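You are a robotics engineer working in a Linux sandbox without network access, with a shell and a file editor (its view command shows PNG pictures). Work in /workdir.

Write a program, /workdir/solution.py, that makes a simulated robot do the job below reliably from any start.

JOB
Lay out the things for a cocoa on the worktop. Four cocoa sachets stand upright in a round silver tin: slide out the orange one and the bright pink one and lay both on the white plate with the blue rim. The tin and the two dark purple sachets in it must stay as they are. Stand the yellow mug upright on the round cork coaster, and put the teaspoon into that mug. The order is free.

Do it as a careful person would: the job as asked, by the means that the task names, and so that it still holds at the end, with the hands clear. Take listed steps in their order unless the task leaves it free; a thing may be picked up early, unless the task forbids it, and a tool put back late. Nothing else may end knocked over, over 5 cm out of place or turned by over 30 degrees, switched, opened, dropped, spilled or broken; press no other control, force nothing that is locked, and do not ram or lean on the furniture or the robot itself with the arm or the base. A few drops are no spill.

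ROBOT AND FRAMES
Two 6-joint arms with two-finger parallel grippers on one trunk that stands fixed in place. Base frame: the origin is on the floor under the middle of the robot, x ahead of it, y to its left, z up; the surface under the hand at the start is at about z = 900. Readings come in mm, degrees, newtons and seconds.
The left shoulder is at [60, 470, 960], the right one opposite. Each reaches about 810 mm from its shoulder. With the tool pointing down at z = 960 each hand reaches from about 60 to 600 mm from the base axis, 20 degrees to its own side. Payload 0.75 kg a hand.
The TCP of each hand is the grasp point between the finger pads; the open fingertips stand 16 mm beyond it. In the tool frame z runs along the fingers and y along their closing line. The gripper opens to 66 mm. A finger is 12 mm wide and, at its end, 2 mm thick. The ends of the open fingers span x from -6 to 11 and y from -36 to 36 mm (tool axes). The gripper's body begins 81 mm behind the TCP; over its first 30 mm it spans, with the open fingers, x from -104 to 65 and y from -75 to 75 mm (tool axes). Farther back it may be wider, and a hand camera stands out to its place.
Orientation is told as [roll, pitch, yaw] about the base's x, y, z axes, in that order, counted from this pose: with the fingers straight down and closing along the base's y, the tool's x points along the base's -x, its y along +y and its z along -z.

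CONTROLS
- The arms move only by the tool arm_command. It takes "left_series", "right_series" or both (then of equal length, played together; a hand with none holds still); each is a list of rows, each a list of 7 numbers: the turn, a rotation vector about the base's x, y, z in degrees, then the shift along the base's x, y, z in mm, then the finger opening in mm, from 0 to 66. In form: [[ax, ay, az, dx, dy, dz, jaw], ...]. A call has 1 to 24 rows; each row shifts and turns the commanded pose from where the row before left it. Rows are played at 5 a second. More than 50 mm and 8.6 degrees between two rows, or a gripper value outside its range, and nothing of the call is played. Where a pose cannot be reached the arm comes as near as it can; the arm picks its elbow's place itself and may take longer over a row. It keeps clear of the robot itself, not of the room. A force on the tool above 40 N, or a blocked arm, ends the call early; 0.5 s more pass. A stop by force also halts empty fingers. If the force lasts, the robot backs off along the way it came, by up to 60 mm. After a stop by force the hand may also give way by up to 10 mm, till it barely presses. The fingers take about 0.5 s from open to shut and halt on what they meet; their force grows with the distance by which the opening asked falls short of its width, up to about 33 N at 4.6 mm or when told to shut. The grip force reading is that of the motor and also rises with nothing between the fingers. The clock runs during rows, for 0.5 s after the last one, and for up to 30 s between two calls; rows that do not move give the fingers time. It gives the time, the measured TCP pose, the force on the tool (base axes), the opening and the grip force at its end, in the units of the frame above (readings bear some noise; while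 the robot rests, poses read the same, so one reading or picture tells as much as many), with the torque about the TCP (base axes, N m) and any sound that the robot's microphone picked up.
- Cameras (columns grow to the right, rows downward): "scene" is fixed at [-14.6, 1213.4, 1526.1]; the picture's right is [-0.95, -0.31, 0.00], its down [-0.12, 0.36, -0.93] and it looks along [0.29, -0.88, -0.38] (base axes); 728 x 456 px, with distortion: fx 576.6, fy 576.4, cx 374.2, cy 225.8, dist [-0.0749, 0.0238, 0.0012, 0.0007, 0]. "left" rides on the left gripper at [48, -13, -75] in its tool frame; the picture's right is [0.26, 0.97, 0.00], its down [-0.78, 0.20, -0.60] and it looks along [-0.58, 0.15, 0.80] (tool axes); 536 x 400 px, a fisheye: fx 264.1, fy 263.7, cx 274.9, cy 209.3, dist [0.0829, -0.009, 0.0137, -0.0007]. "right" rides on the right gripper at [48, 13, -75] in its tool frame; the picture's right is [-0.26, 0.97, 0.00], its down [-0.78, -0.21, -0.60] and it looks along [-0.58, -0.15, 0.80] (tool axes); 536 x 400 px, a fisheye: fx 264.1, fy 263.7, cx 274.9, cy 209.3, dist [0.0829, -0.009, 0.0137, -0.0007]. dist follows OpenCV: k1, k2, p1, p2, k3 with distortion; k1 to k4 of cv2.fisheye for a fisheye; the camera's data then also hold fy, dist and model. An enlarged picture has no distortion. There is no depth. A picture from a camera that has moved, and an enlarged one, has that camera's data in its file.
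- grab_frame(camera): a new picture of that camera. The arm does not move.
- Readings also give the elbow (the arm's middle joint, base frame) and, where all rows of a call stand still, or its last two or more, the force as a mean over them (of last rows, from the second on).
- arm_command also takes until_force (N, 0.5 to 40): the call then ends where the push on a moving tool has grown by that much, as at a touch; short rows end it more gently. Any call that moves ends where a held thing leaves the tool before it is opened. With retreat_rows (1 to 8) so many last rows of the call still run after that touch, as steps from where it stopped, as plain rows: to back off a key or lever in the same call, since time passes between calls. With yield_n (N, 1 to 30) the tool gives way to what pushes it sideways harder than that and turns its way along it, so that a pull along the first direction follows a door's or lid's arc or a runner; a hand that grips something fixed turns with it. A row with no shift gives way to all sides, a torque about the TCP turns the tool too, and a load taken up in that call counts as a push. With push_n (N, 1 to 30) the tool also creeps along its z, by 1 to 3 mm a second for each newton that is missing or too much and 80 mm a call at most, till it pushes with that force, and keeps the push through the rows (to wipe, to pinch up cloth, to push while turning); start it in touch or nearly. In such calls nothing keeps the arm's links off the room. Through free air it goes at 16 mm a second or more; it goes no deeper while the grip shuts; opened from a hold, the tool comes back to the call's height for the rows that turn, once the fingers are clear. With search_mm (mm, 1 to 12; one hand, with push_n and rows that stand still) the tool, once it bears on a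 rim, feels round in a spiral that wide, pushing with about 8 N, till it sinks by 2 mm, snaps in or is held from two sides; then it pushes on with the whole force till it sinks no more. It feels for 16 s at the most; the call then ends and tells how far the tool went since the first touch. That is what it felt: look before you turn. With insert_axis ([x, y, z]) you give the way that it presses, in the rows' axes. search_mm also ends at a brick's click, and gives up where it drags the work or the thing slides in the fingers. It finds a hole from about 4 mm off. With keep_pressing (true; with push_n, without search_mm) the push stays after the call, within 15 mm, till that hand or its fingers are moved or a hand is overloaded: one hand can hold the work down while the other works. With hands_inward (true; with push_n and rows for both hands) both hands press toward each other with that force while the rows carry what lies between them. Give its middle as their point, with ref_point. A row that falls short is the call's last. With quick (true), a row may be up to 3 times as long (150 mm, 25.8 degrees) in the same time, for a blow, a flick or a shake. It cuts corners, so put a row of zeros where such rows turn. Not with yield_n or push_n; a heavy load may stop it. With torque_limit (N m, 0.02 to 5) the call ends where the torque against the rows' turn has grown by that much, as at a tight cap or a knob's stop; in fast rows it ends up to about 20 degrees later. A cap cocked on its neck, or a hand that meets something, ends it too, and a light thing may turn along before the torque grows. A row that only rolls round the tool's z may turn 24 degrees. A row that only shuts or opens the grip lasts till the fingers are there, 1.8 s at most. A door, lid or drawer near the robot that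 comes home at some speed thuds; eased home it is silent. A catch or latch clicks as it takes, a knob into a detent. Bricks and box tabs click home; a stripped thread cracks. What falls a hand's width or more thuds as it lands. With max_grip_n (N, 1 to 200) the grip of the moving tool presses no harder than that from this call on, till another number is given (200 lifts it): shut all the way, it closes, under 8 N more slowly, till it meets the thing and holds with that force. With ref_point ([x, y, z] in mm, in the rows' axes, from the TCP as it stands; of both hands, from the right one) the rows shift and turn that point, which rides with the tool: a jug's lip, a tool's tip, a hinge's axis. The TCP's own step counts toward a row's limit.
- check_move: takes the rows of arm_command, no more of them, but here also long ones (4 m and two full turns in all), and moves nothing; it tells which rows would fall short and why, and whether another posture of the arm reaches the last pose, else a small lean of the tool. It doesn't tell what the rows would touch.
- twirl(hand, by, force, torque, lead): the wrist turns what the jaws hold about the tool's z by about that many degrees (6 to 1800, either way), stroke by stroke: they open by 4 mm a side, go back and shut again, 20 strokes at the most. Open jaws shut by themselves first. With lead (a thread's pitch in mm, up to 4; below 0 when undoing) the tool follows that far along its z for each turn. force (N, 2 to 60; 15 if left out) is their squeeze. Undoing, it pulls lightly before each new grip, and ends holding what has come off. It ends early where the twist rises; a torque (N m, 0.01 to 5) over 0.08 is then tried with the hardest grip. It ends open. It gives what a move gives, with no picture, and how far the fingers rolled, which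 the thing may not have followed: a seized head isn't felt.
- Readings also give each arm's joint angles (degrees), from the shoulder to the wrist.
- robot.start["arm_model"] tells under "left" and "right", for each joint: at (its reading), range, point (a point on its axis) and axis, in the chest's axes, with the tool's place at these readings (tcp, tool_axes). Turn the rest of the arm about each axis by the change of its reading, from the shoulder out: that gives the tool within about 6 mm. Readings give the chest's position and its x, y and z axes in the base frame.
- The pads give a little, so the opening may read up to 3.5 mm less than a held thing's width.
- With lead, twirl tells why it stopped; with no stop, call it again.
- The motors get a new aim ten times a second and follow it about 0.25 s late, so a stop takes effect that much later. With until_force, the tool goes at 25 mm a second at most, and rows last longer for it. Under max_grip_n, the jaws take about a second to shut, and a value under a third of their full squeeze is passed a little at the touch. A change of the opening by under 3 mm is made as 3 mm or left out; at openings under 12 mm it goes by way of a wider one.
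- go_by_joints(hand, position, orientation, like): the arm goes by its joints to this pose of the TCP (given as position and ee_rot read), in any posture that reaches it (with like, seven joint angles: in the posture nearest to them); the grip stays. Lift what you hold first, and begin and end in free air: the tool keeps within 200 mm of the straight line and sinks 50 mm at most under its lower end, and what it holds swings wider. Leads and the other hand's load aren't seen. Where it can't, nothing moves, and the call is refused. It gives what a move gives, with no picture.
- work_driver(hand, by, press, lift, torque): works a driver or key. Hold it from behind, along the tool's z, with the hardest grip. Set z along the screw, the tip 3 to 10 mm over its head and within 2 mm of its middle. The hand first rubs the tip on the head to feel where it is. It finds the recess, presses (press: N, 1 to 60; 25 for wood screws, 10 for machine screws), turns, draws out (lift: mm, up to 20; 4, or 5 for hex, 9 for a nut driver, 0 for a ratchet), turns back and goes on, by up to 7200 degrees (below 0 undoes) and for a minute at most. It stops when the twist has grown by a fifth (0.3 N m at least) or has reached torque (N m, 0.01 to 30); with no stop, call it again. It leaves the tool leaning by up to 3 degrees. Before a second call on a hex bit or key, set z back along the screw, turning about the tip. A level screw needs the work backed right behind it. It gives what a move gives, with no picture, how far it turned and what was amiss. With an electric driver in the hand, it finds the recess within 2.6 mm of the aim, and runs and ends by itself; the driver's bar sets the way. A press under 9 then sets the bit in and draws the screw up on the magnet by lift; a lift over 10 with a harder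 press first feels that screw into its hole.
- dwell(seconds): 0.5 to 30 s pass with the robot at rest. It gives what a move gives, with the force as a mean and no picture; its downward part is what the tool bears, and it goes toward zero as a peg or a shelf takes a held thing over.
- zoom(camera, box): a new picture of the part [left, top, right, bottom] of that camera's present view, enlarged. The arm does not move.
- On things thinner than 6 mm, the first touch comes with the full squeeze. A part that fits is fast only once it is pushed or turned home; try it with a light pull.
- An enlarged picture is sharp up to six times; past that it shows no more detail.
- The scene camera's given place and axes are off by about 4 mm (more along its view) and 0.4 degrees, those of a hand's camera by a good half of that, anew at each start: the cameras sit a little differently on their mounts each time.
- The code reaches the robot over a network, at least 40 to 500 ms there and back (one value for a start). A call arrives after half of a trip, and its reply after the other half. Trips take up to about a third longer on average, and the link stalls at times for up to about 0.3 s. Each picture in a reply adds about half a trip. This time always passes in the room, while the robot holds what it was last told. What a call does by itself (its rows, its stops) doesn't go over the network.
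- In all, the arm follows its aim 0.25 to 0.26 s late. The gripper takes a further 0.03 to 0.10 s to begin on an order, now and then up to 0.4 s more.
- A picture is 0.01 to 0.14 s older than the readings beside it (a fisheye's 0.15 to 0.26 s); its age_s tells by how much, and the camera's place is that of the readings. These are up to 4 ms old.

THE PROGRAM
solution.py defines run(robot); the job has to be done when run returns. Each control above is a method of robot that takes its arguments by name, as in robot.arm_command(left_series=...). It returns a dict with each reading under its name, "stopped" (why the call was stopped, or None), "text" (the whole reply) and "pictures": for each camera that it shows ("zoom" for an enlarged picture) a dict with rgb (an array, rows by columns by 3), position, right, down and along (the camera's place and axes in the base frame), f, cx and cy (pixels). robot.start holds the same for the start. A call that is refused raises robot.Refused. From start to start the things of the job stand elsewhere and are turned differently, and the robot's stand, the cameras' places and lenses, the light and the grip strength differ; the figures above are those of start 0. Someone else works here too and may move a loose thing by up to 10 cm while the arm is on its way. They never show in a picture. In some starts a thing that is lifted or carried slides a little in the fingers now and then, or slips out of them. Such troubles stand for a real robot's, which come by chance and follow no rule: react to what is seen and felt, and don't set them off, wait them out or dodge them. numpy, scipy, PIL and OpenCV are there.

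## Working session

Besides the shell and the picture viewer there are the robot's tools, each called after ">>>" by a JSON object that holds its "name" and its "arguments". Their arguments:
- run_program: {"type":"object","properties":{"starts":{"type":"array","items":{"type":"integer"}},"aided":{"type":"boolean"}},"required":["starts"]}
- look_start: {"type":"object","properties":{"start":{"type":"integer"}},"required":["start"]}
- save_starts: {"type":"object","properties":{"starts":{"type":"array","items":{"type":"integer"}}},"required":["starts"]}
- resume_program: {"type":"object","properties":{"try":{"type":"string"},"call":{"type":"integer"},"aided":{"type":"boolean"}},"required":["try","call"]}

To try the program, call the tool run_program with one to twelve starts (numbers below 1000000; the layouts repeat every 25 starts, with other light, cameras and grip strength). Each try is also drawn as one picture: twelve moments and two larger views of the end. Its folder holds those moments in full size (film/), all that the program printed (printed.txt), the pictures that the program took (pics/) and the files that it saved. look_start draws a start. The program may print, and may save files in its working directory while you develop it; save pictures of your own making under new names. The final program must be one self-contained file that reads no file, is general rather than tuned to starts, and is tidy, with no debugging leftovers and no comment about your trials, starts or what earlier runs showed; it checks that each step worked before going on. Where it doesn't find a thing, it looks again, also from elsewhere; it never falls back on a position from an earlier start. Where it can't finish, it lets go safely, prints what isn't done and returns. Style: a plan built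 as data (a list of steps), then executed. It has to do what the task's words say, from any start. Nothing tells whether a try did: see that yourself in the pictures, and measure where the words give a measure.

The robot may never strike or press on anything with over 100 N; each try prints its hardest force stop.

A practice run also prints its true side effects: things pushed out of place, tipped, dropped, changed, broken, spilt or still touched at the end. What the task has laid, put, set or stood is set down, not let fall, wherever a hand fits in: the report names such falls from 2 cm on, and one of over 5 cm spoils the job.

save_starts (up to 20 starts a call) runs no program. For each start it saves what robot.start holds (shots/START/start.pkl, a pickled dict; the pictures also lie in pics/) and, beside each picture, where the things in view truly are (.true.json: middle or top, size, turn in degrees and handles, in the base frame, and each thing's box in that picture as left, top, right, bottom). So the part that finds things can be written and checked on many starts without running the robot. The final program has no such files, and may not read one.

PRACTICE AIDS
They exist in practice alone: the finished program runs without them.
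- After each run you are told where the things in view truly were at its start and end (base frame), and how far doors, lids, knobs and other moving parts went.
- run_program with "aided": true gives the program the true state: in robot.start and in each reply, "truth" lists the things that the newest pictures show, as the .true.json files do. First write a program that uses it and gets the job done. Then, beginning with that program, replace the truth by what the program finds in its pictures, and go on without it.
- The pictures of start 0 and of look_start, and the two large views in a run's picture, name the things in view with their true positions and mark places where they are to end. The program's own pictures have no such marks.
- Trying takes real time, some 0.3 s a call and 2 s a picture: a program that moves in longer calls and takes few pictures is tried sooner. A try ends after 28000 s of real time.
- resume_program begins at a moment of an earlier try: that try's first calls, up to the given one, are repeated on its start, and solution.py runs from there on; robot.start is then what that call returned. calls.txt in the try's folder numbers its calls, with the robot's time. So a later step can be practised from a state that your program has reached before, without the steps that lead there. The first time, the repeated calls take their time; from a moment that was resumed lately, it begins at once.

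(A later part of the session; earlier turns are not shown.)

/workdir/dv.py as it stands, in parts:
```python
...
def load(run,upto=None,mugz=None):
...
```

View /workdir/start0/pics/000_scene.png

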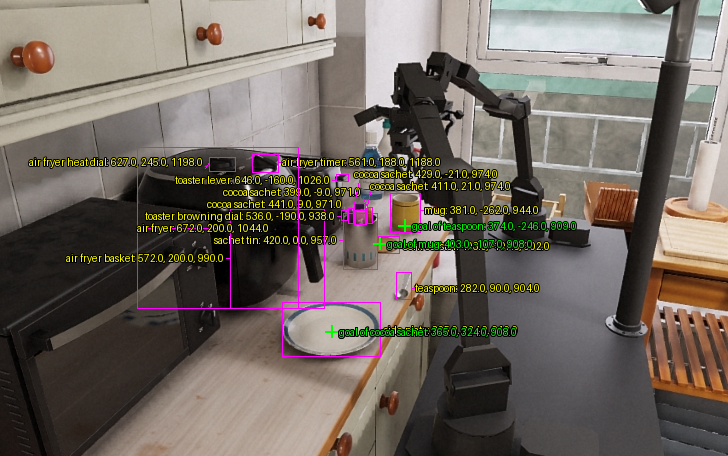

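>>> {"name": "run_program", "arguments": {"starts": [2,11], "aided": true}}

```text
start 2: the program ran to its end; ended at 226 s after 108 calls; force stops 0; side effects: none; picture: runs/007_start2/film.png
truly, at the start (base frame, mm): cocoa sachet middle [399.0, 41.0, 971.0], turned -67.0 degrees; side plate middle [351.0, 391.0, 910.0], turned 88.0 degrees; cocoa sachet middle [411.0, 71.0, 974.0], turned -157.0 degrees; mug middle [375.0, -183.0, 944.0], turned -4.0 degrees; cork coaster middle [398.0, -75.0, 902.0], turned -92.0 degrees; teaspoon middle [295.0, 146.0, 904.0], turned 74.0 degrees; cocoa sachet middle [429.0, 29.0, 974.0], turned 23.0 degrees; cocoa sachet middle [441.0, 59.0, 971.0], turned 113.0 degrees; sachet tin middle [420.0, 50.0, 957.0], turned 0.0 degrees; air fryer timer middle [561.0, 238.0, 1188.0], turned to 0.0 degrees (shut 0.0, open 210.0); toaster browning dial middle [536.0, -140.0, 938.0], turned to 100.0 degrees (shut 0.0, open 250.0); toaster cancel button middle [540.0, -80.0, 938.0], slid to -0.0 (shut 0.0, open 2.0); air fryer basket middle [572.0, 250.0, 990.0], slid to 0.0 (shut 0.0, open 200.0); air fryer heat dial middle [627.0, 295.0, 1198.0], turned to 0.0 degrees (shut 0.0, open 240.0); toaster lever middle [646.0, -110.0, 1026.0], slid to -0.0 (shut 0.0, open 76.0); lid middle [548.0, -415.0, 1101.0], turned -160.0 degrees
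truly, at the end (base frame, mm): cocoa sachet middle [347.0, 426.0, 923.0], turned 73.0 degrees; side plate middle [351.0, 391.0, 910.0], turned 88.0 degrees; cocoa sachet middle [338.0, 384.0, 916.0], turned 179.0 degrees; mug middle [386.0, -181.0, 944.0], turned 2.0 degrees; cork coaster middle [398.0, -75.0, 902.0], turned -92.0 degrees; teaspoon middle [376.0, -186.0, 960.0], turned 165.0 degrees; second spray bottle trigger middle [489.0, -506.0, 1125.0], turned to -0.0 degrees (shut 0.0, open 20.0); mini oven heat dial middle [551.0, 502.0, 1095.0], turned to 0.0 degrees (shut 0.0, open 240.0); mini oven timer middle [551.0, 502.0, 975.0], turned to 0.0 degrees (shut 0.0, open 210.0); lid middle [548.0, -415.0, 1101.0], turned -160.0 degrees; air fryer timer middle [561.0, 238.0, 1188.0], turned to 0.0 degrees (shut 0.0, open 210.0); air fryer basket middle [572.0, 250.0, 990.0], slid to 0.0 (shut 0.0, open 200.0); spray bottle middle [525.0, -515.0, 1035.0], turned -15.0 degrees; mouthwash bottle middle [548.0, -415.0, 1006.0], turned -160.0 degrees; air fryer heat dial middle [627.0, 295.0, 1198.0], turned to 0.0 degrees (shut 0.0, open 240.0); mini oven door middle [562.0, 706.0, 1062.0], turned to 0.0 degrees (shut 0.0, open 86.0)
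truly, parts that move: air fryer timer turns from 0 (shut) to 210 (open) degrees: 0 at the start, 0 to 0 on the way, 0 at the end; toaster browning dial turns from 0 (shut) to 250 (open) degrees: 100 at the start, 100 to 100 on the way, 100 at the end; toaster cancel button slides from 0 (shut) to 2 (open) mm: -0 at the start, -0 to -0 on the way, -0 at the end; air fryer basket slides from 0 (shut) to 200 (open) mm: 0 at the start, 0 to 0 on the way, 0 at the end; air fryer heat dial turns from 0 (shut) to 240 (open) degrees: 0 at the start, 0 to 0 on the way, 0 at the end; toaster lever slides from 0 (shut) to 76 (open) mm: -0 at the start, -0 to -0 on the way, -0 at the end; mini oven heat dial turns from 0 (shut) to 240 (open) degrees: 0 at the start, 0 to 0 on the way, 0 at the end; mini oven timer turns from 0 (shut) to 210 (open) degrees: 0 at the start, 0 to 0 on the way, 0 at the end
the pink sachet on the plate True
the orange sachet on the plate True
the mug on the coaster False
the spoon in the mug True
real 764 s, cpu 29 s, robot 226 s, 109 calls

start 11: the program ran to its end; ended at 172 s after 87 calls; force stops 0; side effects: none; picture: runs/007_start11/film.png
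truly, at the start (base frame, mm): cocoa sachet middle [399.0, -9.0, 971.0], turned -67.0 degrees; side plate middle [359.0, 259.0, 910.0], turned 71.0 degrees; cocoa sachet middle [411.0, 21.0, 974.0], turned -157.0 degrees; mug middle [326.0, -288.0, 944.0], turned 2.0 degrees; cork coaster middle [351.0, -140.0, 902.0], turned 0.0 degrees; teaspoon middle [336.0, 52.0, 904.0], turned 74.0 degrees; mini oven heat dial middle [551.0, 452.0, 1095.0], turned to 0.0 degrees (shut 0.0, open 240.0); cocoa sachet middle [429.0, -21.0, 974.0], turned 23.0 degrees; cocoa sachet middle [441.0, 9.0, 971.0], turned 113.0 degrees; sachet tin middle [420.0, 0.0, 957.0], turned 0.0 degrees; mini oven timer middle [551.0, 452.0, 975.0], turned to 0.0 degrees (shut 0.0, open 210.0); toaster browning dial middle [537.0, -190.0, 938.0], turned to 100.0 degrees (shut 0.0, open 250.0); mini oven door middle [561.0, 656.0, 1062.0], turned to 0.0 degrees (shut 0.0, open 86.0); toaster cancel button middle [540.0, -130.0, 938.0], slid to -0.0 (shut 0.0, open 2.0); toaster lever middle [646.0, -160.0, 1026.0], slid to -0.0 (shut 0.0, open 76.0); lid middle [548.0, -465.0, 1101.0], turned -160.0 degrees
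truly, at the end (base frame, mm): cocoa sachet middle [379.0, 248.0, 923.0], turned -30.0 degrees; side plate middle [359.0, 259.0, 910.0], turned 71.0 degrees; cocoa sachet middle [344.0, 264.0, 917.0], turned 165.0 degrees; mug middle [335.0, -277.0, 944.0], turned 13.0 degrees; cork coaster middle [351.0, -140.0, 902.0], turned 0.0 degrees; teaspoon middle [328.0, -1.0, 904.0], turned 73.0 degrees; second spray bottle trigger middle [490.0, -556.0, 1125.0], turned to -0.0 degrees (shut 0.0, open 20.0); mini oven heat dial middle [551.0, 452.0, 1095.0], turned to 0.0 degrees (shut 0.0, open 240.0); lid middle [548.0, -465.0, 1101.0], turned -160.0 degrees; mini oven timer middle [551.0, 452.0, 975.0], turned to 0.0 degrees (shut 0.0, open 210.0); mouthwash bottle middle [548.0, -465.0, 1006.0], turned -160.0 degrees; spray bottle middle [525.0, -565.0, 1035.0], turned -15.0 degrees; air fryer timer middle [561.0, 188.0, 1188.0], turned to 0.0 degrees (shut 0.0, open 210.0); mini oven door middle [561.0, 656.0, 1062.0], turned to 0.0 degrees (shut 0.0, open 86.0); air fryer heat dial middle [627.0, 245.0, 1198.0], turned to 0.0 degrees (shut 0.0, open 240.0); toaster browning dial middle [537.0, -190.0, 938.0], turned to 100.0 degrees (shut 0.0, open 250.0)
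truly, parts that move: mini oven heat dial turns from 0 (shut) to 240 (open) degrees: 0 at the start, 0 to 0 on the way, 0 at the end; mini oven timer turns from 0 (shut) to 210 (open) degrees: 0 at the start, 0 to 0 on the way, 0 at the end; toaster browning dial turns from 0 (shut) to 250 (open) degrees: 100 at the start, 100 to 100 on the way, 100 at the end; mini oven door turns from 0 (shut) to 86 (open) degrees: 0 at the start, 0 to 0 on the way, 0 at the end; toaster cancel button slides from 0 (shut) to 2 (open) mm: -0 at the start, -0 to -0 on the way, -0 at the end; toaster lever slides from 0 (shut) to 76 (open) mm: -0 at the start, -0 to -0 on the way, -0 at the end; air fryer timer turns from 0 (shut) to 210 (open) degrees: 0 at the start, 0 to 0 on the way, 0 at the end; air fryer basket slides from 0 (shut) to 200 (open) mm: 0 at the start, 0 to 0 on the way, 0 at the end
the pink sachet on the plate True
the orange sachet on the plate True
the mug on the coaster False
the spoon in the mug the right hand holds nothing of the right width
real 552 s, cpu 25 s, robot 172 s, 88 calls
```

```bash
cd /workdir && ls runs/007_start2 runs/007_start2/film runs/007_start2/pics; cat runs/007_start2/dev.txt | cut -c1-200
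```

```text
runs/007_start2:
calls.txt
dev.txt
film
film.png
log.pkl
pics
printed.txt
solution.py

runs/007_start2/film:
00_0s.png
01_20s.png
02_32s.png
03_57s.png
04_68s.png
05_97s.png
06_110s.png
07_132s.png
08_147s.png
09_180s.png
10_202s.png
11_226s.png

runs/007_start2/pics:
000_left.json
000_left.png
000_right.json
000_right.png
000_scene.json
000_scene.png
006_right.json
006_right.png
010_right.json
010_right.png
012_right.json
012_right.png
015_left.json
015_left.png
019_left.json
019_left.png
021_left.json
021_left.png
024_left.json
024_left.png
034_left.json
034_left.png
037_left.json
037_left.png
045_left.json
045_left.png
047_left.json
047_left.png
051_left.json
051_left.png
056_left.json
056_left.png
070_left.json
070_left.png
074_left.json
074_left.png
082_left.json
082_left.png
084_right.json
084_right.png
086_right.json
086_right.png
094_right.json
094_right.png
098_right.json
098_right.png
104_right.json
104_right.png
107_right.json
107_right.png
120_right.json
120_right.png
125_right.json
125_right.png
132_right.json
132_right.png
#2 t=5 travel left [ 330.  300. 1125.] h-40 t10 r30 err [-0.4 -2.  -1.5] open 66.0
#4 t=8 travel right [ 330. -215. 1135.] h45 t15 r0 err [ 0.8  0.9 -3.2] open 66.0
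#5 t=8 look right {'coaster': [401.3, -79.2, 903.0], 'mug': [363.1, -184.7, 987.0]} 354.0
#7 t=15 travel right [ 380. -100. 1140.] h68 t43 r180 err [ 0.5 -0.4 -2.8] open 66.0
#8 t=15 look right {'coaster': [401.1, -79.3, 903.0], 'tin': [423.0, 46.2, 1015.0], 'mug': [361.5, -186.4, 987.0]} 354.0
#9 t=18 travel right [ 410. -290. 1140.] h50 t43 r180 err [-1.7 -1.1  2.3] open 66.0
#10 t=18 look right {'coaster': [398.1, -74.3, 903.0], 'mug': [358.4, -181.2, 987.0]} 357.0
#11 t=20 travel left [ 330.  300. 1125.] h-40 t10 r30 err [-0.9  0.9 -1.4] open 66.0
#12 t=20 look left {'plate': [351.1, 392.4, 915.0]} 357.0
#14 t=28 travel left [ 350.  320. 1140.] h-60 t43 r170 err [0.5 2.5 2. ] open 66.0
#15 t=28 look left {'plate': [351.3, 389.4, 915.0]} 357.0
#16 t=32 travel left [ 390.  140. 1150.] h-66 t43 r180 err [ 0.  -0.8 -6.6] open 66.0
#17 t=32 look left {'coaster': [397.7, -73.3, 903.0], 'tin': [419.3, 51.7, 1015.0]} 357.0
#18 t=36 travel left [ 392.   121.1 1097.5] h-70 t55 r179 err [ 0.4 -1.  -0.9] open 66.0
#19 t=36 look left {'coaster': [397.4, -73.1, 903.0], 'tin': [418.5, 52.2, 1015.0]} 357.0
#20 t=40  grip left 34.0 {} -> 34.0 0.2 [ 391.9  122.1 1095.9] h-70 t54 r179
#21 t=42  glide left [ 401.    94.7 1056.7] h-70 t53 r179 err [1.7 1.  2.1] F [-8.7  7.7 -1.3] open 34.0 
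#22 t=43  glide left [ 401.    94.7 1056.7] h-70 t53 r179 err [ 0.3 -0.1  0.6] F [-10.2   8.7  -4.6] open 34.0 
#23 t=44  glide left [ 405.1   83.4 1038.7] h-70 t53 r179 err [-0.2  0.2 -0.5] F [1.5 0.8 5.7] open 34.0 
#24 t=47  grip left 0 {'max_grip_n': 12} -> 21.7 9.5 [ 404.2   83.4 1035.1] h-71 t53 r179
#25 t=48  glide left [ 404.2   83.4 1065.1] h-71 t53 r179 err [ 0.7 -0.7 -4.9] F [-1.6 -0.1 -9.2] open 21.7 
#26 t=51  glide left [ 404.2   83.4 1164.1] h-71 t53 r179 err [ 0.2  0.1 -2.3] F [-10.    8.7 -10.5] open 21.7 
#27 t=51 look left {} 357.0
#28 t=57 travel left [325.9 328.2 977.8] h90 t35 r1 err [-0.8 -3.1  1.5] open 21.6
#29 t=57 look left {} 357.0
#30 t=59  glide left [325.9 328.2 944.8] h90 t35 r1 err [ 0.4  1.  -0.6] F [ 1.7 -2.   6.3] open 21.6 
#31 t=60  glide left [325.9 328.2 932.8] h90 t35 r1 err [0.6 1.1 2.1] F [ 3.8 -2.5  8.5] open 21.2 
#32 t=62  grip left 34.0 {} -> 34.2 0.0 [326.5 329.4 935. ] h90 t35 r-0
#33 t=65  glide left [ 326.1  299.5 1003.8] h90 t35 r1 err [1.3 1.1 1.6] F [-1.8  3.3 -9.1] open 34.2 
#34 t=68 travel left [ 329.2  405.  1080.6] h-30 t18 r-165 err [-1.5  1.4  2.6] open 66.0
#35 t=68 look left {'plate': [346.2, 392.6, 915.0]} 357.0
#36 t=72 travel left [ 410.9   72.3 1130.6] h-60 t18 r-165 err [ 1.8 -1.6 -7.6] open 66.0
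#37 t=72 look left {'coaster': [398.2, -73.7, 903.0], 'tin': [419.4, 51.5, 1015.0]} 357.0
#39 t=84 travel left [ 344.9   30.6 1091.2] h14 t55 r-180 err [-0.4 -0.3 -4.5] open 66.0
#40 t=84 look left {'coaster': [398.0, -74.6, 903.0], 'tin': [419.3, 50.2, 1015.0]} 357.0
#42 t=97 travel left [ 385.2   83.7 1096.9] h-72 t48 r180 err [-2.5  1.8  5.6] open 66.0
#43 t=97 look left {'coaster': [398.0, -74.6, 903.0], 'tin': [419.2, 50.2, 1015.0]} 357.0
#44 t=104  grip left 20.0 {} -> 20.2 0.1 [ 382.2   85.  1100.3] h-72 t48 r-180
#45 t=106  glide left [ 391.8   58.1 1053.6] h-72 t46 r176 err [ 0.4  0.8 -2.4] F [-11.8  12.2  -3.8] open 20.2 
#46 t=107  glide left [ 391.8   58.1 1053.6] h-72 t46 r176 err [ 1.5 -1.7  3.2] F [ 0.4 -1.2 -5.2] open 20.2 
#47 t=108  glide left [ 391.8   58.1 1053.6] h-72 t46 r176 err [ 0.6 -0.9  1.1] F [ 11.1 -11.8   3.9] open 20.2 
#48 t=110  glide left [ 395.    47.9 1034.1] h-72 t46 r176 err [ 0.4  1.2 -2.2] F [1.1 0.5 6.4] open 20.2 
#49 t=111  glide left [ 395.    47.9 1034.1] h-72 t46 r176 err [ 0.3  0.8 -1.9] F [-0.4  2.1 -6.7] open 20.2 
#50 t=112  glide left [ 395.    47.9 1034.1] h-72 t46 r176 err [ 0.7  0.2 -0.6] F [-0.9  0.5 -7.2] open 20.2 
#51 t=114  grip left 0 {'max_grip_n': 12} -> 7.9 21.0 [ 395.5   47.  1035.1] h-72 t46 r176
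#52 t=116  glide left [ 395.5   47.  1065.1] h-72 t46 r176 err [ 0.6 -0.2 -2.1] F [-0.8  0.9 -8.6] open 7.9 
#53 t=118  glide left [ 395.5   47.  1164.1] h-72 t46 r176 err [-0.5 -0.4  1. ] F [-14.   13.6 -12.8] open 7.9 
#54 t=118 look left {'coaster': [397.9, -74.6, 903.0]} 357.0
#56 t=127 travel left [282.8 403.5 988.1] h52 t56 r59 err [-1.  -1.5  0.1] open 7.9
#57 t=127 look left {} 357.0
#58 t=129  glide left [282.8 403.5 955.1] h52 t56 r59 err [ 1.   0.8 -0.7] F [-1.4 -3.6  6.7] open 7.9 
#59 t=130  glide left [282.8 403.5 943.1] h52 t56 r59 err [-0.1  0.9  0.3] F [ 3.2 -2.1  5.8] open 7.9 
#60 t=132  grip left 20.0 {} -> 19.9 0.2 [282.7 404.4 943.3] h52 t56 r58
#61 t=134  glide left [ 257.3  370.8 1001.1] h52 t56 r59 err [-1.   1.1  1.2] F [ 1.1  1.5 -9.6] open 19.9 
#62 t=139 travel left [ 346.9  412.8 1080.6] h-75 t18 r-165 err [-3.3  1.5  1.5] open 65.9
#63 t=139 look left {'plate': [349.6, 391.7, 915.0]} 357.0
#64 t=142 travel right [ 344.1 -202.2 1100.2] h60 t18 r165 err [-0.5  1.4 -1.9] open 66.0
#65 t=142 look right {'coaster': [361.3, -182.0, 903.0], 'mug': [358.7, -181.1, 992.0]} 354.0
#66 t=145 travel right [ 324.7 -179.6 1065. ] h-96 t0 r-0 err [0.7 1.  0.8] open 66.0
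#67 t=145 look right {'mug': [358.9, -181.2, 992.0]} 354.0
#68 t=147  grip right 30 {} -> 30.0 0.0 [ 326.1 -178.8 1067.1] h-58 t0 r38
#69 t=149  glide right [ 324.9 -179.6 1009. ] h-96 t0 r-0 err [ 0.2  0.3 -0.3] F [2.8 2.9 6.1] open 30.0 
#70 t=151  glide right [ 324.9 -179.6  985. ] h-96 t0 r-0 err [ 0.3 -0.5  0.1] F [1.8 2.2 7.4] open 30.0 
#71 t=152  grip right 0 {'max_grip_n': 200} -> 5.4 33.0 [ 324.4 -179.6  983.7] h166 t0 r-98
#72 t=154  glide right [ 324.9 -179.6 1002. ] h-96 t0 r-0 err [-0.6 -0.4 -4.1] F [  0.5   0.4 -10.4] open 5.4 
#73 t=155  glide right [ 324.9 -179.6 1002. ] h-96 t0 r-0 err [ 0.2 -0.3 -1.9] F [ 2.3  1.5 -9.6] open 5.4 
#74 t=155 look right {} 354.0
#75 t=158  glide right [ 327.4 -180.8 1002. ] h-96 t0 r-0 err [-0.4  1.2 -1.8] F [-12.5 -11.4  -9. ] open 5.4 
#76 t=159  glide right [ 327.4 -180.8 1002. ] h-96 t0 r-0 err [-0.1 -0.1  0.5] F [ 5.4  5.9 -6. ] open 5.3 
#77 t=159 look right {} 354.0
#78 t=161  glide right [ 327.4 -180.8  982. ] h-96 t0 r-0 err [ 0.9 -1.5  1.8] F [ 2.9  4.5 10.7] open 5.3 
#79 t=163  grip right 30 {} -> 30.4 0.1 [ 328.3 -182.3  983.8] h-151 t0 r-55
#80 t=166  glide right [ 327.4 -180.8 1065. ] h-96 t0 r-0 err [-0.1 -1.1  3. ] F [ -0.1  -1.  -10.2] open 30.4 
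#81 t=168 travel right [ 320.5 -167.9 1091.3] h3 t17 r76 err [-0.4 -2.4  3.6] open 66.0
#82 t=168 look right {'coaster': [393.5, -201.5, 903.0], 'mug': [369.8, -179.7, 992.0]} 0.0
#83 t=180 travel right [280.2  87.  993.3] h75 t24 r0 err [ 0.5  0.3 -5.2] open 66.0
#84 t=180 look right {} 0.0
#85 t=182  grip right 26 {} -> 26.0 0.0 [281.1  88.2 988.2] h74 t24 r-1
#86 t=183  glide right [283.4 103.1 940.4] h74 t24 r-0 err [-1.3 -2.  -3.8] F [-3.9 -9.7  1.6] open 26.0 
#87 t=184  glide right [283.4 103.1 940.4] h74 t24 r-0 err [ 0.2  0.6 -2.5] F [ 1.7 -0.3 -5.8] open 26.0 
#88 t=186  glide right [283.4 103.1 940.4] h74 t24 r-0 err [ 0.3 -0.1 -1.1] F [-0.5 -3.1 -9.1] open 26.0 
#89 t=187  glide right [285.  109.  922.7] h74 t24 r-0 err [0.3 0.4 3.1] F [ -9.4 -23.2  -2.8] open 26.0 
#90 t=188  glide right [285.  109.  922.7] h74 t24 r-0 err [0.5 1.2 1.2] F [2.1 2.8 4.3] open 26.0 
#91 t=189  glide right [285.  109.  922.7] h74 t24 r-0 err [-0.2 -0.3 -2.1] F [2.4 6.2 5.2] open 26.0 
#92 t=190  glide right [285.  109.  922.7] h74 t24 r-0 err [-0.5 -1.9 -2.8] F [-0.1 -0.2 -5. ] open 26.0 
#93 t=192  glide right [285.  109.  913.7] h74 t24 r-0 err [ 0.3 -0.1  5.1] F [ 2.4  4.4 11.5] open 25.9 
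#94 t=193  grip right 0 {'max_grip_n': 200} -> 12.0 33.3 [286.8 110.  918.7] h74 t25 r-1
#95 t=196  glide right [285.  109.  967.7] h74 t24 r-0 err [ 0.4  0.8 -2.4] F [-1.2 -3.4 -8.7] open 12.0 
#96 t=196 look right {} 0.0
#98 t=203 travel right [ 357.  -172.6 1128.8] h-30 t66 r180 err [-0.5 -1.1  2.6] open 12.0
#99 t=204  glide right [ 357.  -172.6 1128.8] h-30 t66 r180 err [-0.8  0.1  0.5] F [0.9 1.5 5.8] open 12.0 
#100 t=204 look right {} 0.0
#101 t=207  glide right [ 357.  -172.6 1040.8] h-30 t66 r180 err [-0.9  0.6  1.3] F [0.4 2.9 5.8] open 12.0 
#102 t=208  glide right [ 357.  -172.6 1020.8] h-30 t66 r180 err [ 1.8 -1.1 -0.8] F [1.2 4.9 4.9] open 12.0 
#103 t=211  grip right 30 {} -> 30.0 0.1 [ 358.9 -173.6 1019.9] h-31 t66 r180
#104 t=213  glide right [ 317.4 -149.8 1071.1] h-30 t66 r180 err [ 0.7 -1.9  1.1] F [ 0.6 -2.3 -8.9] open 30.0 
#105 t=216 travel right [ 353.3 -161.3 1105.2] h-45 t18 r165 err [ 1.7 -1.6  2. ] open 66.0
#106 t=216 look right {'coaster': [399.7, -75.4, 903.0], 'mug': [370.4, -181.0, 987.0]} 3.0
#108 t=226 travel right [ 310. -400. 1150.] h40 t35 r150 err [-4.7 -2.1  5.7] open 66.0
```

View /workdir/runs/007_start2/film.png

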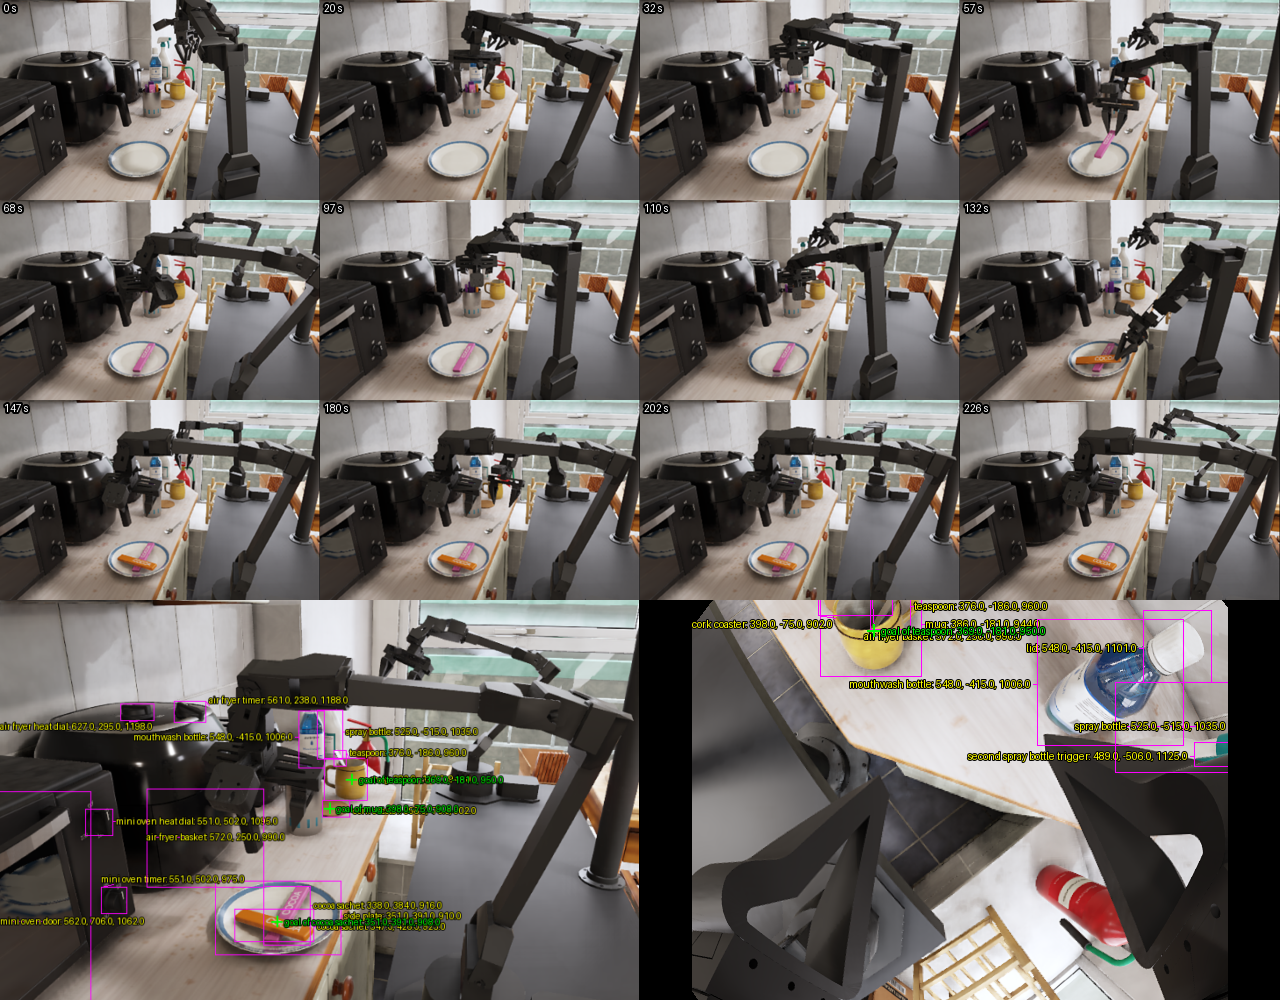

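```bash
cd /workdir && cat mont.py; cd runs/007_start2/pics; python3 - <<'EOF'
import cv2,numpy as np
def m(fs,out,cols=3):
    ims=[cv2.putText(cv2.imread(f+'.png'),f,(5,20),0,.6,(0,0,255),2) for f in fs]
    while len(ims)%cols: ims.append(ims[0]*0)
    cv2.imwrite(out,np.vstack([np.hstack(ims[i:i+cols]) for i in range(0,len(ims),cols)]))
m(['024_left','034_left','037_left','045_left','047_left','056_left','070_left','074_left','082_left'],'/workdir/v/a.png')
m(['084_right','086_right','094_right','098_right','104_right','107_right','120_right','125_right','132_right'],'/workdir/v/b.png')
EOF
```

```text
import sys
from PIL import Image, ImageDraw
def mont(files,out,cols,scale=1.0,crop=None,labels=None):
    ims=[Image.open(f).convert('RGB') if isinstance(f,str) else Image.fromarray(f) for f in files]
    if crop: ims=[i.crop(crop) for i in ims]
    ims=[i.resize((int(i.width*scale),int(i.height*scale)),Image.LANCZOS) for i in ims]
    w=max(i.width for i in ims);h=max(i.height for i in ims)
    rows=(len(ims)+cols-1)//cols
    M=Image.new('RGB',(w*cols,h*rows))
    for k,i in enumerate(ims):
        M.paste(i,((k%cols)*w,(k//cols)*h))
        l=labels[k] if labels else (files[k][-28:] if isinstance(files[k],str) else str(k))
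        ImageDraw.Draw(M).text(((k%cols)*w+3,(k//cols)*h+3),l,fill=(0,255,0))
    M.save(out)
if __name__=='__main__':
    mont(sys.argv[4:],sys.argv[1],int(sys.argv[2]),float(sys.argv[3]))
```

View /workdir/v/a.png

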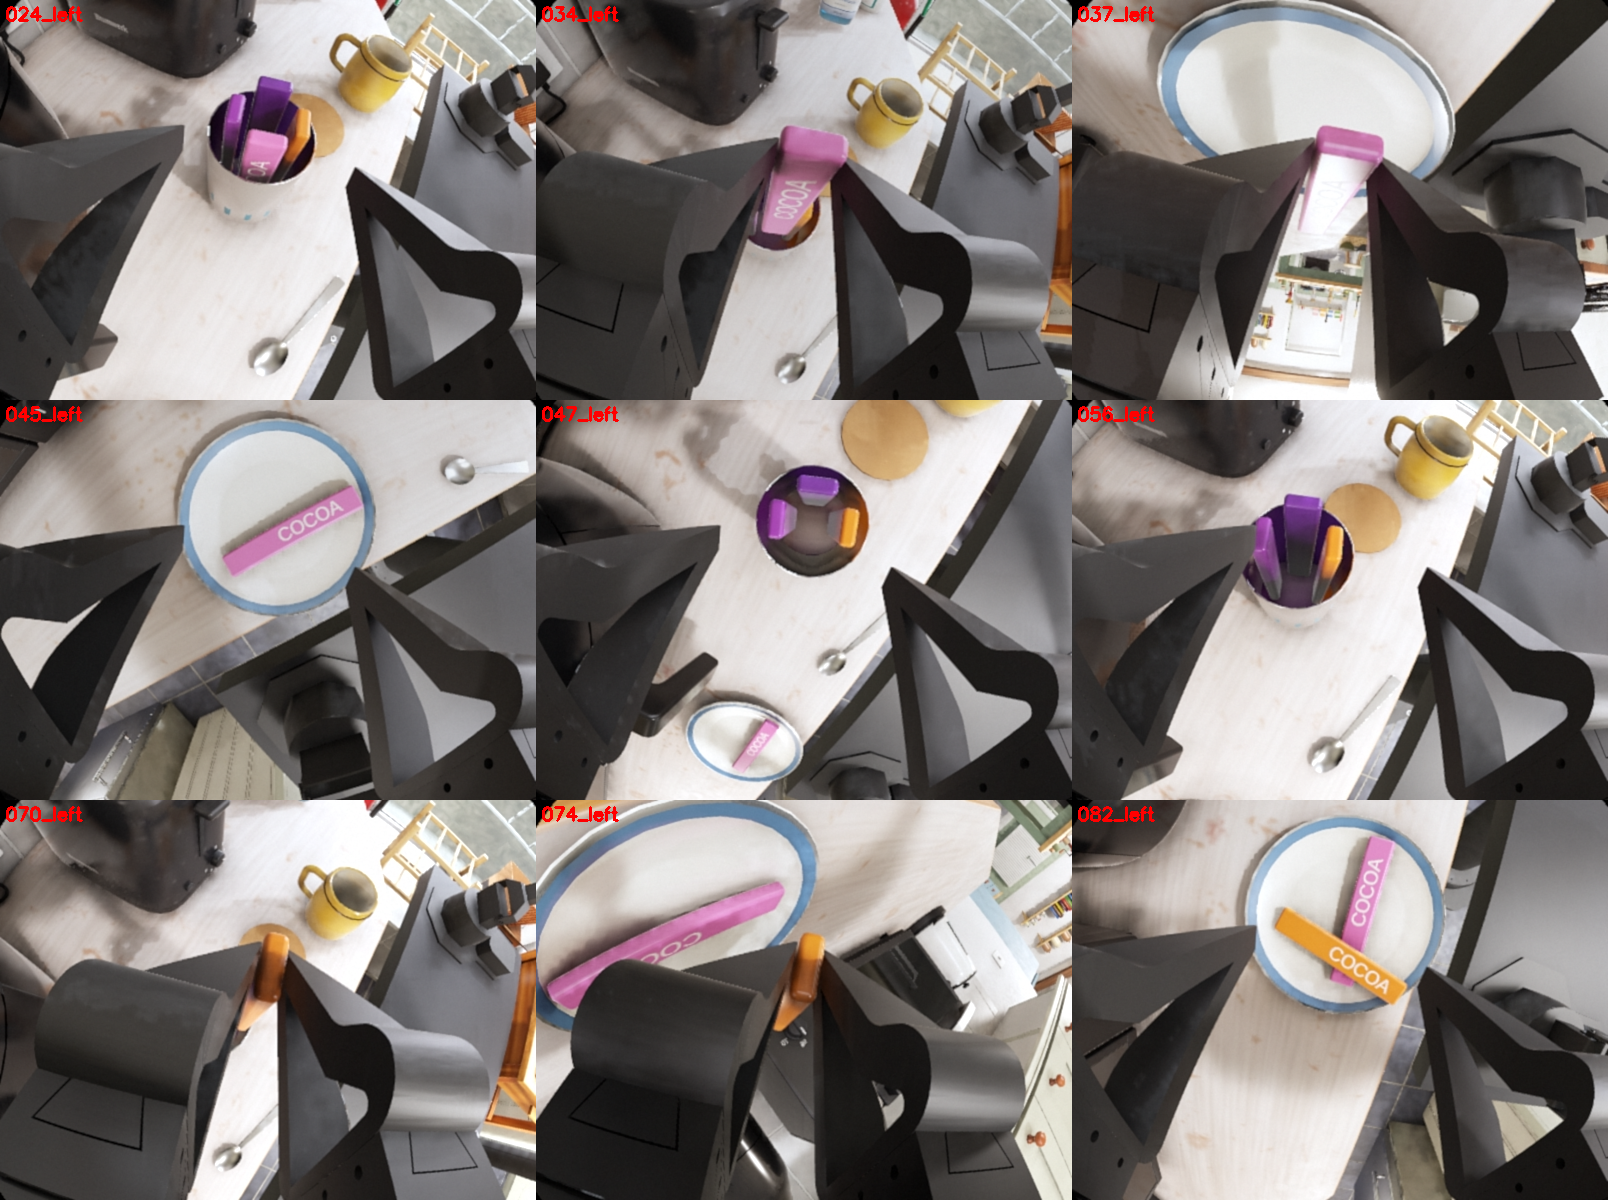

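View /workdir/v/b.png

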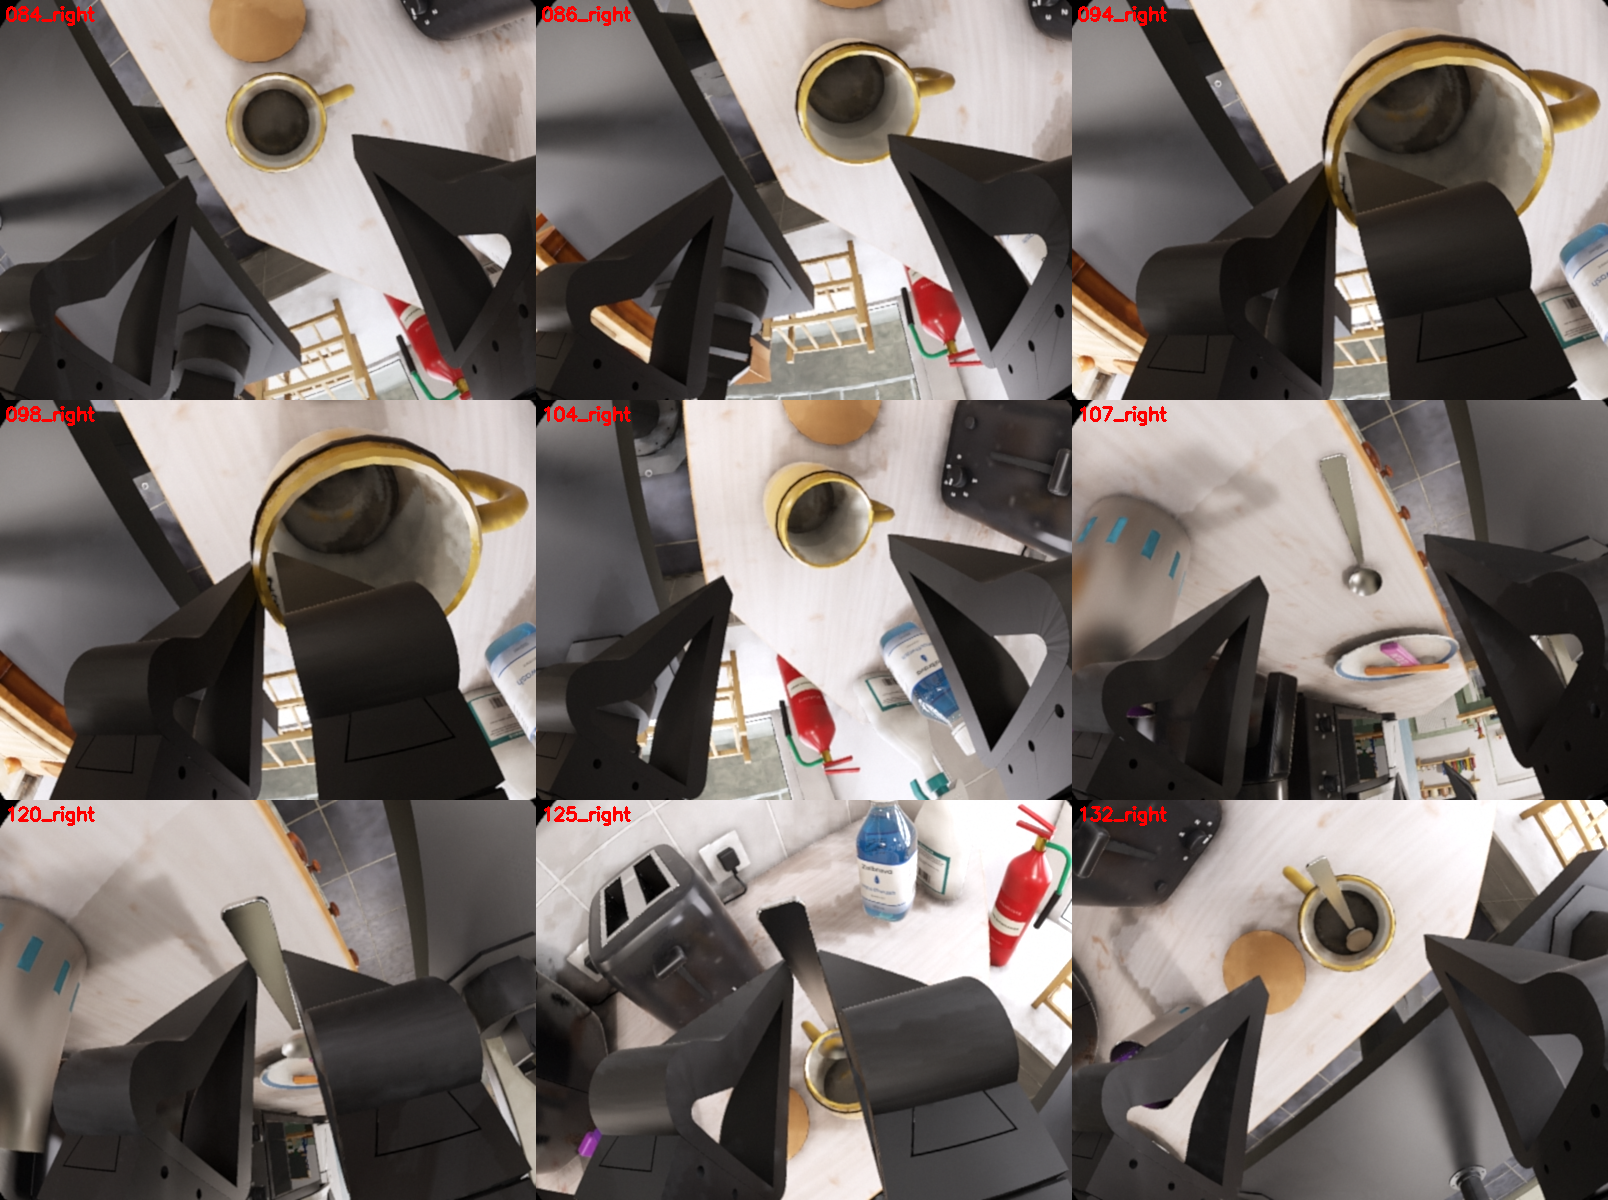

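```bash
cd /workdir && cat > m.py <<'EOF'
import cv2,numpy as np,sys,glob,os
run=sys.argv[1];out=sys.argv[2];fs=[]
for a in sys.argv[3:]:
    fs+=sorted(glob.glob(f'/workdir/runs/{run}/pics/{int(a):03d}_*.png')) if a.isdigit() else glob.glob(f'/workdir/runs/{run}/film/{a[1:]}*.png')
cols=3 if len(fs)!=4 else 2
ims=[cv2.putText(cv2.resize(cv2.imread(f),(482,360),interpolation=cv2.INTER_AREA),os.path.basename(f)[:-4],(5,20),0,.6,(0,0,255),2) for f in fs]
while len(ims)%cols and len(ims)>cols: ims.append(ims[0]*0)
cv2.imwrite('/workdir/v/'+out+'.png',np.vstack([np.hstack(ims[i:i+cols]) for i in range(0,len(ims),cols)]))
EOF
sed -n '/grip left 20.0/,$p' runs/007_start11/dev.txt | grep -v "glide left" | cut -c1-170; ls runs/007_start11/pics/*.png | xargs -n1 basename | tr '\n' ' '; python3 - <<'EOF'
import pickle
for run in ('007_start2','007_start11'):
    log=pickle.load(open(f'/workdir/runs/{run}/log.pkl','rb'))
    last={}
    for i,(n,k,r) in enumerate(log):
        for t in r.get('truth') or []:
            if t['name'] in('mug','teaspoon'):
                d={k:v for k,v in t.items() if k not in('box','camera','name','boxes')}
                if last.get(t['name'])!=d: print(run,i,t['name'],d)
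                last[t['name']]=d
EOF
```

```text
#45 t=88  grip left 20.0 {} -> 21.2 0.0 [ 378.5   34.5 1086.3] h-67 t54 r176
#48 t=94  grip left 0 {'max_grip_n': 12} -> 8.3 13.5 [ 394.5   -4.6 1033.8] h-73 t53 r176
#51 t=98 look left {} 0.0
#52 t=103 travel left [342.1 197.2 989.2] h21 t41 r-50 err [-1.7  0.4  1.1] open 8.3
#53 t=103 look left {'plate': [357.4, 257.6, 915.0]} 0.0
#56 t=108  grip left 20.0 {} -> 20.2 0.1 [342.6 197.2 943.4] h21 t41 r-50
#58 t=114 travel left [ 339.5  275.5 1077.7] h-45 t18 r-165 err [1.7 2.2 0.7] open 65.5
#59 t=114 look left {'plate': [357.4, 257.7, 915.0]} 0.0
#60 t=118 travel left [ 310.  420. 1150.] h-40 t35 r-150 err [-1.7 -1.2  3.5] open 65.5
#61 t=120 travel right [ 296.  -309.5 1103.4] h60 t18 r165 err [ 0.4 -0.5  1.7] open 65.9
#62 t=120 look right {'coaster': [309.3, -286.8, 903.0], 'mug': [308.5, -288.8, 992.0]} 0.0
#63 t=124 travel right [ 274.5 -290.8 1065. ] h-90 t0 r0 err [-0.9  0.3 -1.5] open 65.9
#64 t=124 look right {'mug': [309.4, -288.7, 992.0]} 0.0
#65 t=126  grip right 30 {} -> 29.9 0.1 [ 274.4 -289.3 1065.6] h-115 t1 r-26
#66 t=128  glide right [ 275.4 -290.7 1009. ] h-90 t0 r0 err [-0.9 -0.7 -1.1] F [ 0.8 -0.5  5. ] open 29.9 
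#67 t=129  glide right [ 275.4 -290.7  985. ] h-90 t0 r0 err [-0.1  0.3  0. ] F [ 0.6 -0.6  6.2] open 29.9 
#68 t=131  grip right 0 {'max_grip_n': 200} -> 5.0 33.0 [ 275.2 -290.4  983.8] h-140 t0 r-50
#69 t=132  glide right [ 275.4 -290.7 1002. ] h-90 t0 r0 err [-0.4  0.2 -2.4] F [  0.9   0.5 -12.1] open 5.0 
#70 t=132 look right {} 0.0
#71 t=135  glide right [ 276.4 -289.2 1002. ] h-90 t0 r0 err [ 1.2  0.6 -0.1] F [-8.  -8.4 -7.5] open 5.0 
#72 t=135 look right {} 0.0
#73 t=137  glide right [ 276.4 -289.2  982. ] h-90 t0 r0 err [-0.   0.6  1.4] F [ 3.1  1.4 14.9] open 5.0 
#74 t=140  grip right 30 {} -> 30.2 0.1 [ 276.2 -288.1  984.6] h33 t0 r123
#75 t=142  glide right [ 276.4 -289.2 1065. ] h-90 t0 r0 err [ 0.4 -0.9  2.5] F [ 1.4 -0.8 -8.6] open 30.2 
#76 t=144 travel right [ 270.2 -271.6 1094.7] h3 t17 r76 err [-1.  -1.   2.8] open 65.9
#77 t=144 look right {'coaster': [343.2, -301.3, 903.0], 'mug': [318.8, -280.6, 992.0]} 12.0
#78 t=155 travel right [312.9 -33.2 987.8] h74 t32 r-180 err [ 1.3 -0.3 -3.3] open 65.9
#79 t=155 look right {'coaster': [350.0, -140.4, 903.0]} 12.0
#80 t=157  grip right 26 {} -> 25.9 0.0 [313.5 -33.5 985.1] h75 t32 r-179
#81 t=158  glide right [316.4 -16.7 937.1] h74 t32 r180 err [ 1.1 -0.4 -0.9] F [2.1 2.3 6.3] open 25.9 
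#82 t=160  glide right [318.6  -9.1 920.4] h74 t32 r180 err [-0.  -0.6 -0.2] F [ -6.2 -12.4   1. ] open 25.9 
#83 t=162  glide right [318.6  -9.1 911.4] h74 t32 r180 err [0.3 1.3 6. ] F [ 2.7  2.3 11.2] open 25.9 
#84 t=163  grip right 0 {'max_grip_n': 200} -> 0.0 25.6 [319.4  -7.6 917.6] h73 t33 r179
#85 t=165  grip right 14.0 {} -> 14.0 0.1 [319.1  -7.6 917.8] h73 t33 r180
#86 t=167  glide right [319.4  -7.6 967.6] h73 t33 r179 err [ 0.2  0.1 -4.6] F [-0.1 -1.8 -8.8] open 14.0 
#87 t=172 travel right [ 310. -400. 1150.] h40 t35 r150 err [-3.5 -0.5  2.4] open 14.0
000_left.png 000_right.png 000_scene.png 006_right.png 010_right.png 012_right.png 015_left.png 019_left.png 022_left.png 024_left.png 041_left.png 044_left.png 051_left.png 054_left.png 056_left.png 065_left.png 068_left.png 075_left.png 079_right.png 081_right.png 088_right.png 091_right.png 097_right.png 100_right.png 007_start2 0 mug {'centre': [375.0, -183.0, 944.0], 'size': [116.0, 78.0, 88.0], 'yaw': -4.0, 'tilt': 0, 'foot_top_z': [900.0, 988.0], 'handles': [[425.0, -187.0, 950.0]]}
007_start2 0 teaspoon {'centre': [295.0, 146.0, 904.0], 'size': [134.0, 24.0, 8.0], 'yaw': 74.0, 'tilt': 0, 'foot_top_z': [900.0, 908.0]}
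007_start2 71 mug {'centre': [379.0, -178.0, 948.0], 'size': [116.0, 78.0, 88.0], 'yaw': 2.0, 'tilt': 5, 'foot_top_z': [899.0, 996.0], 'handles': [[428.0, -176.0, 958.0]]}
007_start2 72 mug {'centre': [378.0, -178.0, 961.0], 'size': [116.0, 78.0, 88.0], 'yaw': 2.0, 'tilt': 4, 'foot_top_z': [913.0, 1009.0], 'handles': [[428.0, -177.0, 971.0]]}
007_start2 73 mug {'centre': [379.0, -178.0, 964.0], 'size': [116.0, 78.0, 88.0], 'yaw': 2.0, 'tilt': 5, 'foot_top_z': [915.0, 1012.0], 'handles': [[429.0, -176.0, 974.0]]}
007_start2 74 mug {'centre': [379.0, -178.0, 964.0], 'size': [116.0, 78.0, 88.0], 'yaw': 2.0, 'tilt': 5, 'foot_top_z': [916.0, 1012.0], 'handles': [[429.0, -176.0, 974.0]]}
007_start2 75 mug {'centre': [382.0, -178.0, 964.0], 'size': [116.0, 78.0, 88.0], 'yaw': 2.0, 'tilt': 5, 'foot_top_z': [915.0, 1013.0], 'handles': [[431.0, -176.0, 975.0]]}
007_start2 76 mug {'centre': [382.0, -179.0, 967.0], 'size': [116.0, 78.0, 88.0], 'yaw': 2.0, 'tilt': 5, 'foot_top_z': [918.0, 1016.0], 'handles': [[431.0, -177.0, 977.0]]}
007_start2 78 mug {'centre': [383.0, -181.0, 948.0], 'size': [116.0, 78.0, 88.0], 'yaw': 2.0, 'tilt': 5, 'foot_top_z': [899.0, 996.0], 'handles': [[432.0, -179.0, 958.0]]}
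007_start2 79 mug {'centre': [386.0, -181.0, 944.0], 'size': [116.0, 78.0, 88.0], 'yaw': 2.0, 'tilt': 0, 'foot_top_z': [900.0, 988.0], 'handles': [[436.0, -179.0, 950.0]]}
007_start2 94 teaspoon {'centre': [297.0, 147.0, 904.0], 'size': [134.0, 24.0, 8.0], 'yaw': 75.0, 'tilt': 0, 'foot_top_z': [900.0, 909.0]}
007_start2 95 teaspoon {'centre': [295.0, 147.0, 951.0], 'size': [134.0, 24.0, 8.0], 'yaw': 75.0, 'tilt': 1, 'foot_top_z': [946.0, 955.0]}
007_start2 97 teaspoon {'centre': [369.0, -182.0, 1092.0], 'size': [134.0, 24.0, 8.0], 'yaw': -172.0, 'tilt': 90, 'foot_top_z': [1025.0, 1159.0]}
007_start2 98 teaspoon {'centre': [369.0, -182.0, 1092.0], 'size': [134.0, 24.0, 8.0], 'yaw': -159.0, 'tilt': 90, 'foot_top_z': [1025.0, 1159.0]}
007_start2 99 teaspoon {'centre': [368.0, -181.0, 1090.0], 'size': [134.0, 24.0, 8.0], 'yaw': -118.0, 'tilt': 90, 'foot_top_z': [1022.0, 1157.0]}
007_start2 100 teaspoon {'centre': [368.0, -181.0, 1089.0], 'size': [134.0, 24.0, 8.0], 'yaw': -117.0, 'tilt': 90, 'foot_top_z': [1022.0, 1157.0]}
007_start2 101 teaspoon {'centre': [368.0, -181.0, 1003.0], 'size': [134.0, 24.0, 8.0], 'yaw': -97.0, 'tilt': 90, 'foot_top_z': [936.0, 1070.0]}
007_start2 102 teaspoon {'centre': [371.0, -182.0, 981.0], 'size': [134.0, 24.0, 8.0], 'yaw': -101.0, 'tilt': 90, 'foot_top_z': [913.0, 1048.0]}
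007_start2 103 teaspoon {'centre': [376.0, -186.0, 960.0], 'size': [134.0, 24.0, 8.0], 'yaw': 165.0, 'tilt': 56, 'foot_top_z': [903.0, 1018.0]}
007_start11 0 mug {'centre': [326.0, -288.0, 944.0], 'size': [116.0, 78.0, 88.0], 'yaw': 2.0, 'tilt': 0, 'foot_top_z': [900.0, 988.0], 'handles': [[376.0, -286.0, 950.0]]}
007_start11 0 teaspoon {'centre': [336.0, 52.0, 904.0], 'size': [134.0, 24.0, 8.0], 'yaw': 74.0, 'tilt': 0, 'foot_top_z': [900.0, 908.0]}
007_start11 68 mug {'centre': [329.0, -281.0, 948.0], 'size': [116.0, 78.0, 88.0], 'yaw': 9.0, 'tilt': 5, 'foot_top_z': [898.0, 998.0], 'handles': [[378.0, -273.0, 959.0]]}
007_start11 69 mug {'centre': [329.0, -282.0, 964.0], 'size': [116.0, 78.0, 88.0], 'yaw': 9.0, 'tilt': 5, 'foot_top_z': [914.0, 1013.0], 'handles': [[378.0, -274.0, 974.0]]}
007_start11 70 mug {'centre': [329.0, -281.0, 964.0], 'size': [116.0, 78.0, 88.0], 'yaw': 9.0, 'tilt': 5, 'foot_top_z': [915.0, 1013.0], 'handles': [[378.0, -274.0, 974.0]]}
007_start11 71 mug {'centre': [331.0, -279.0, 966.0], 'size': [116.0, 78.0, 88.0], 'yaw': 10.0, 'tilt': 6, 'foot_top_z': [916.0, 1016.0], 'handles': [[380.0, -271.0, 977.0]]}
007_start11 73 mug {'centre': [330.0, -279.0, 948.0], 'size': [116.0, 78.0, 88.0], 'yaw': 9.0, 'tilt': 5, 'foot_top_z': [898.0, 998.0], 'handles': [[379.0, -271.0, 959.0]]}
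007_start11 74 mug {'centre': [335.0, -277.0, 944.0], 'size': [116.0, 78.0, 88.0], 'yaw': 13.0, 'tilt': 0, 'foot_top_z': [900.0, 988.0], 'handles': [[384.0, -266.0, 950.0]]}
007_start11 81 teaspoon {'centre': [338.0, -6.0, 904.0], 'size': [134.0, 24.0, 8.0], 'yaw': 73.0, 'tilt': 0, 'foot_top_z': [900.0, 908.0]}
007_start11 83 teaspoon {'centre': [339.0, -5.0, 904.0], 'size': [134.0, 24.0, 8.0], 'yaw': 73.0, 'tilt': 0, 'foot_top_z': [900.0, 908.0]}
007_start11 84 teaspoon {'centre': [327.0, -1.0, 904.0], 'size': [134.0, 24.0, 8.0], 'yaw': 73.0, 'tilt': 0, 'foot_top_z': [900.0, 908.0]}
007_start11 85 teaspoon {'centre': [328.0, -1.0, 904.0], 'size': [134.0, 24.0, 8.0], 'yaw': 73.0, 'tilt': 0, 'foot_top_z': [900.0, 908.0]}
```

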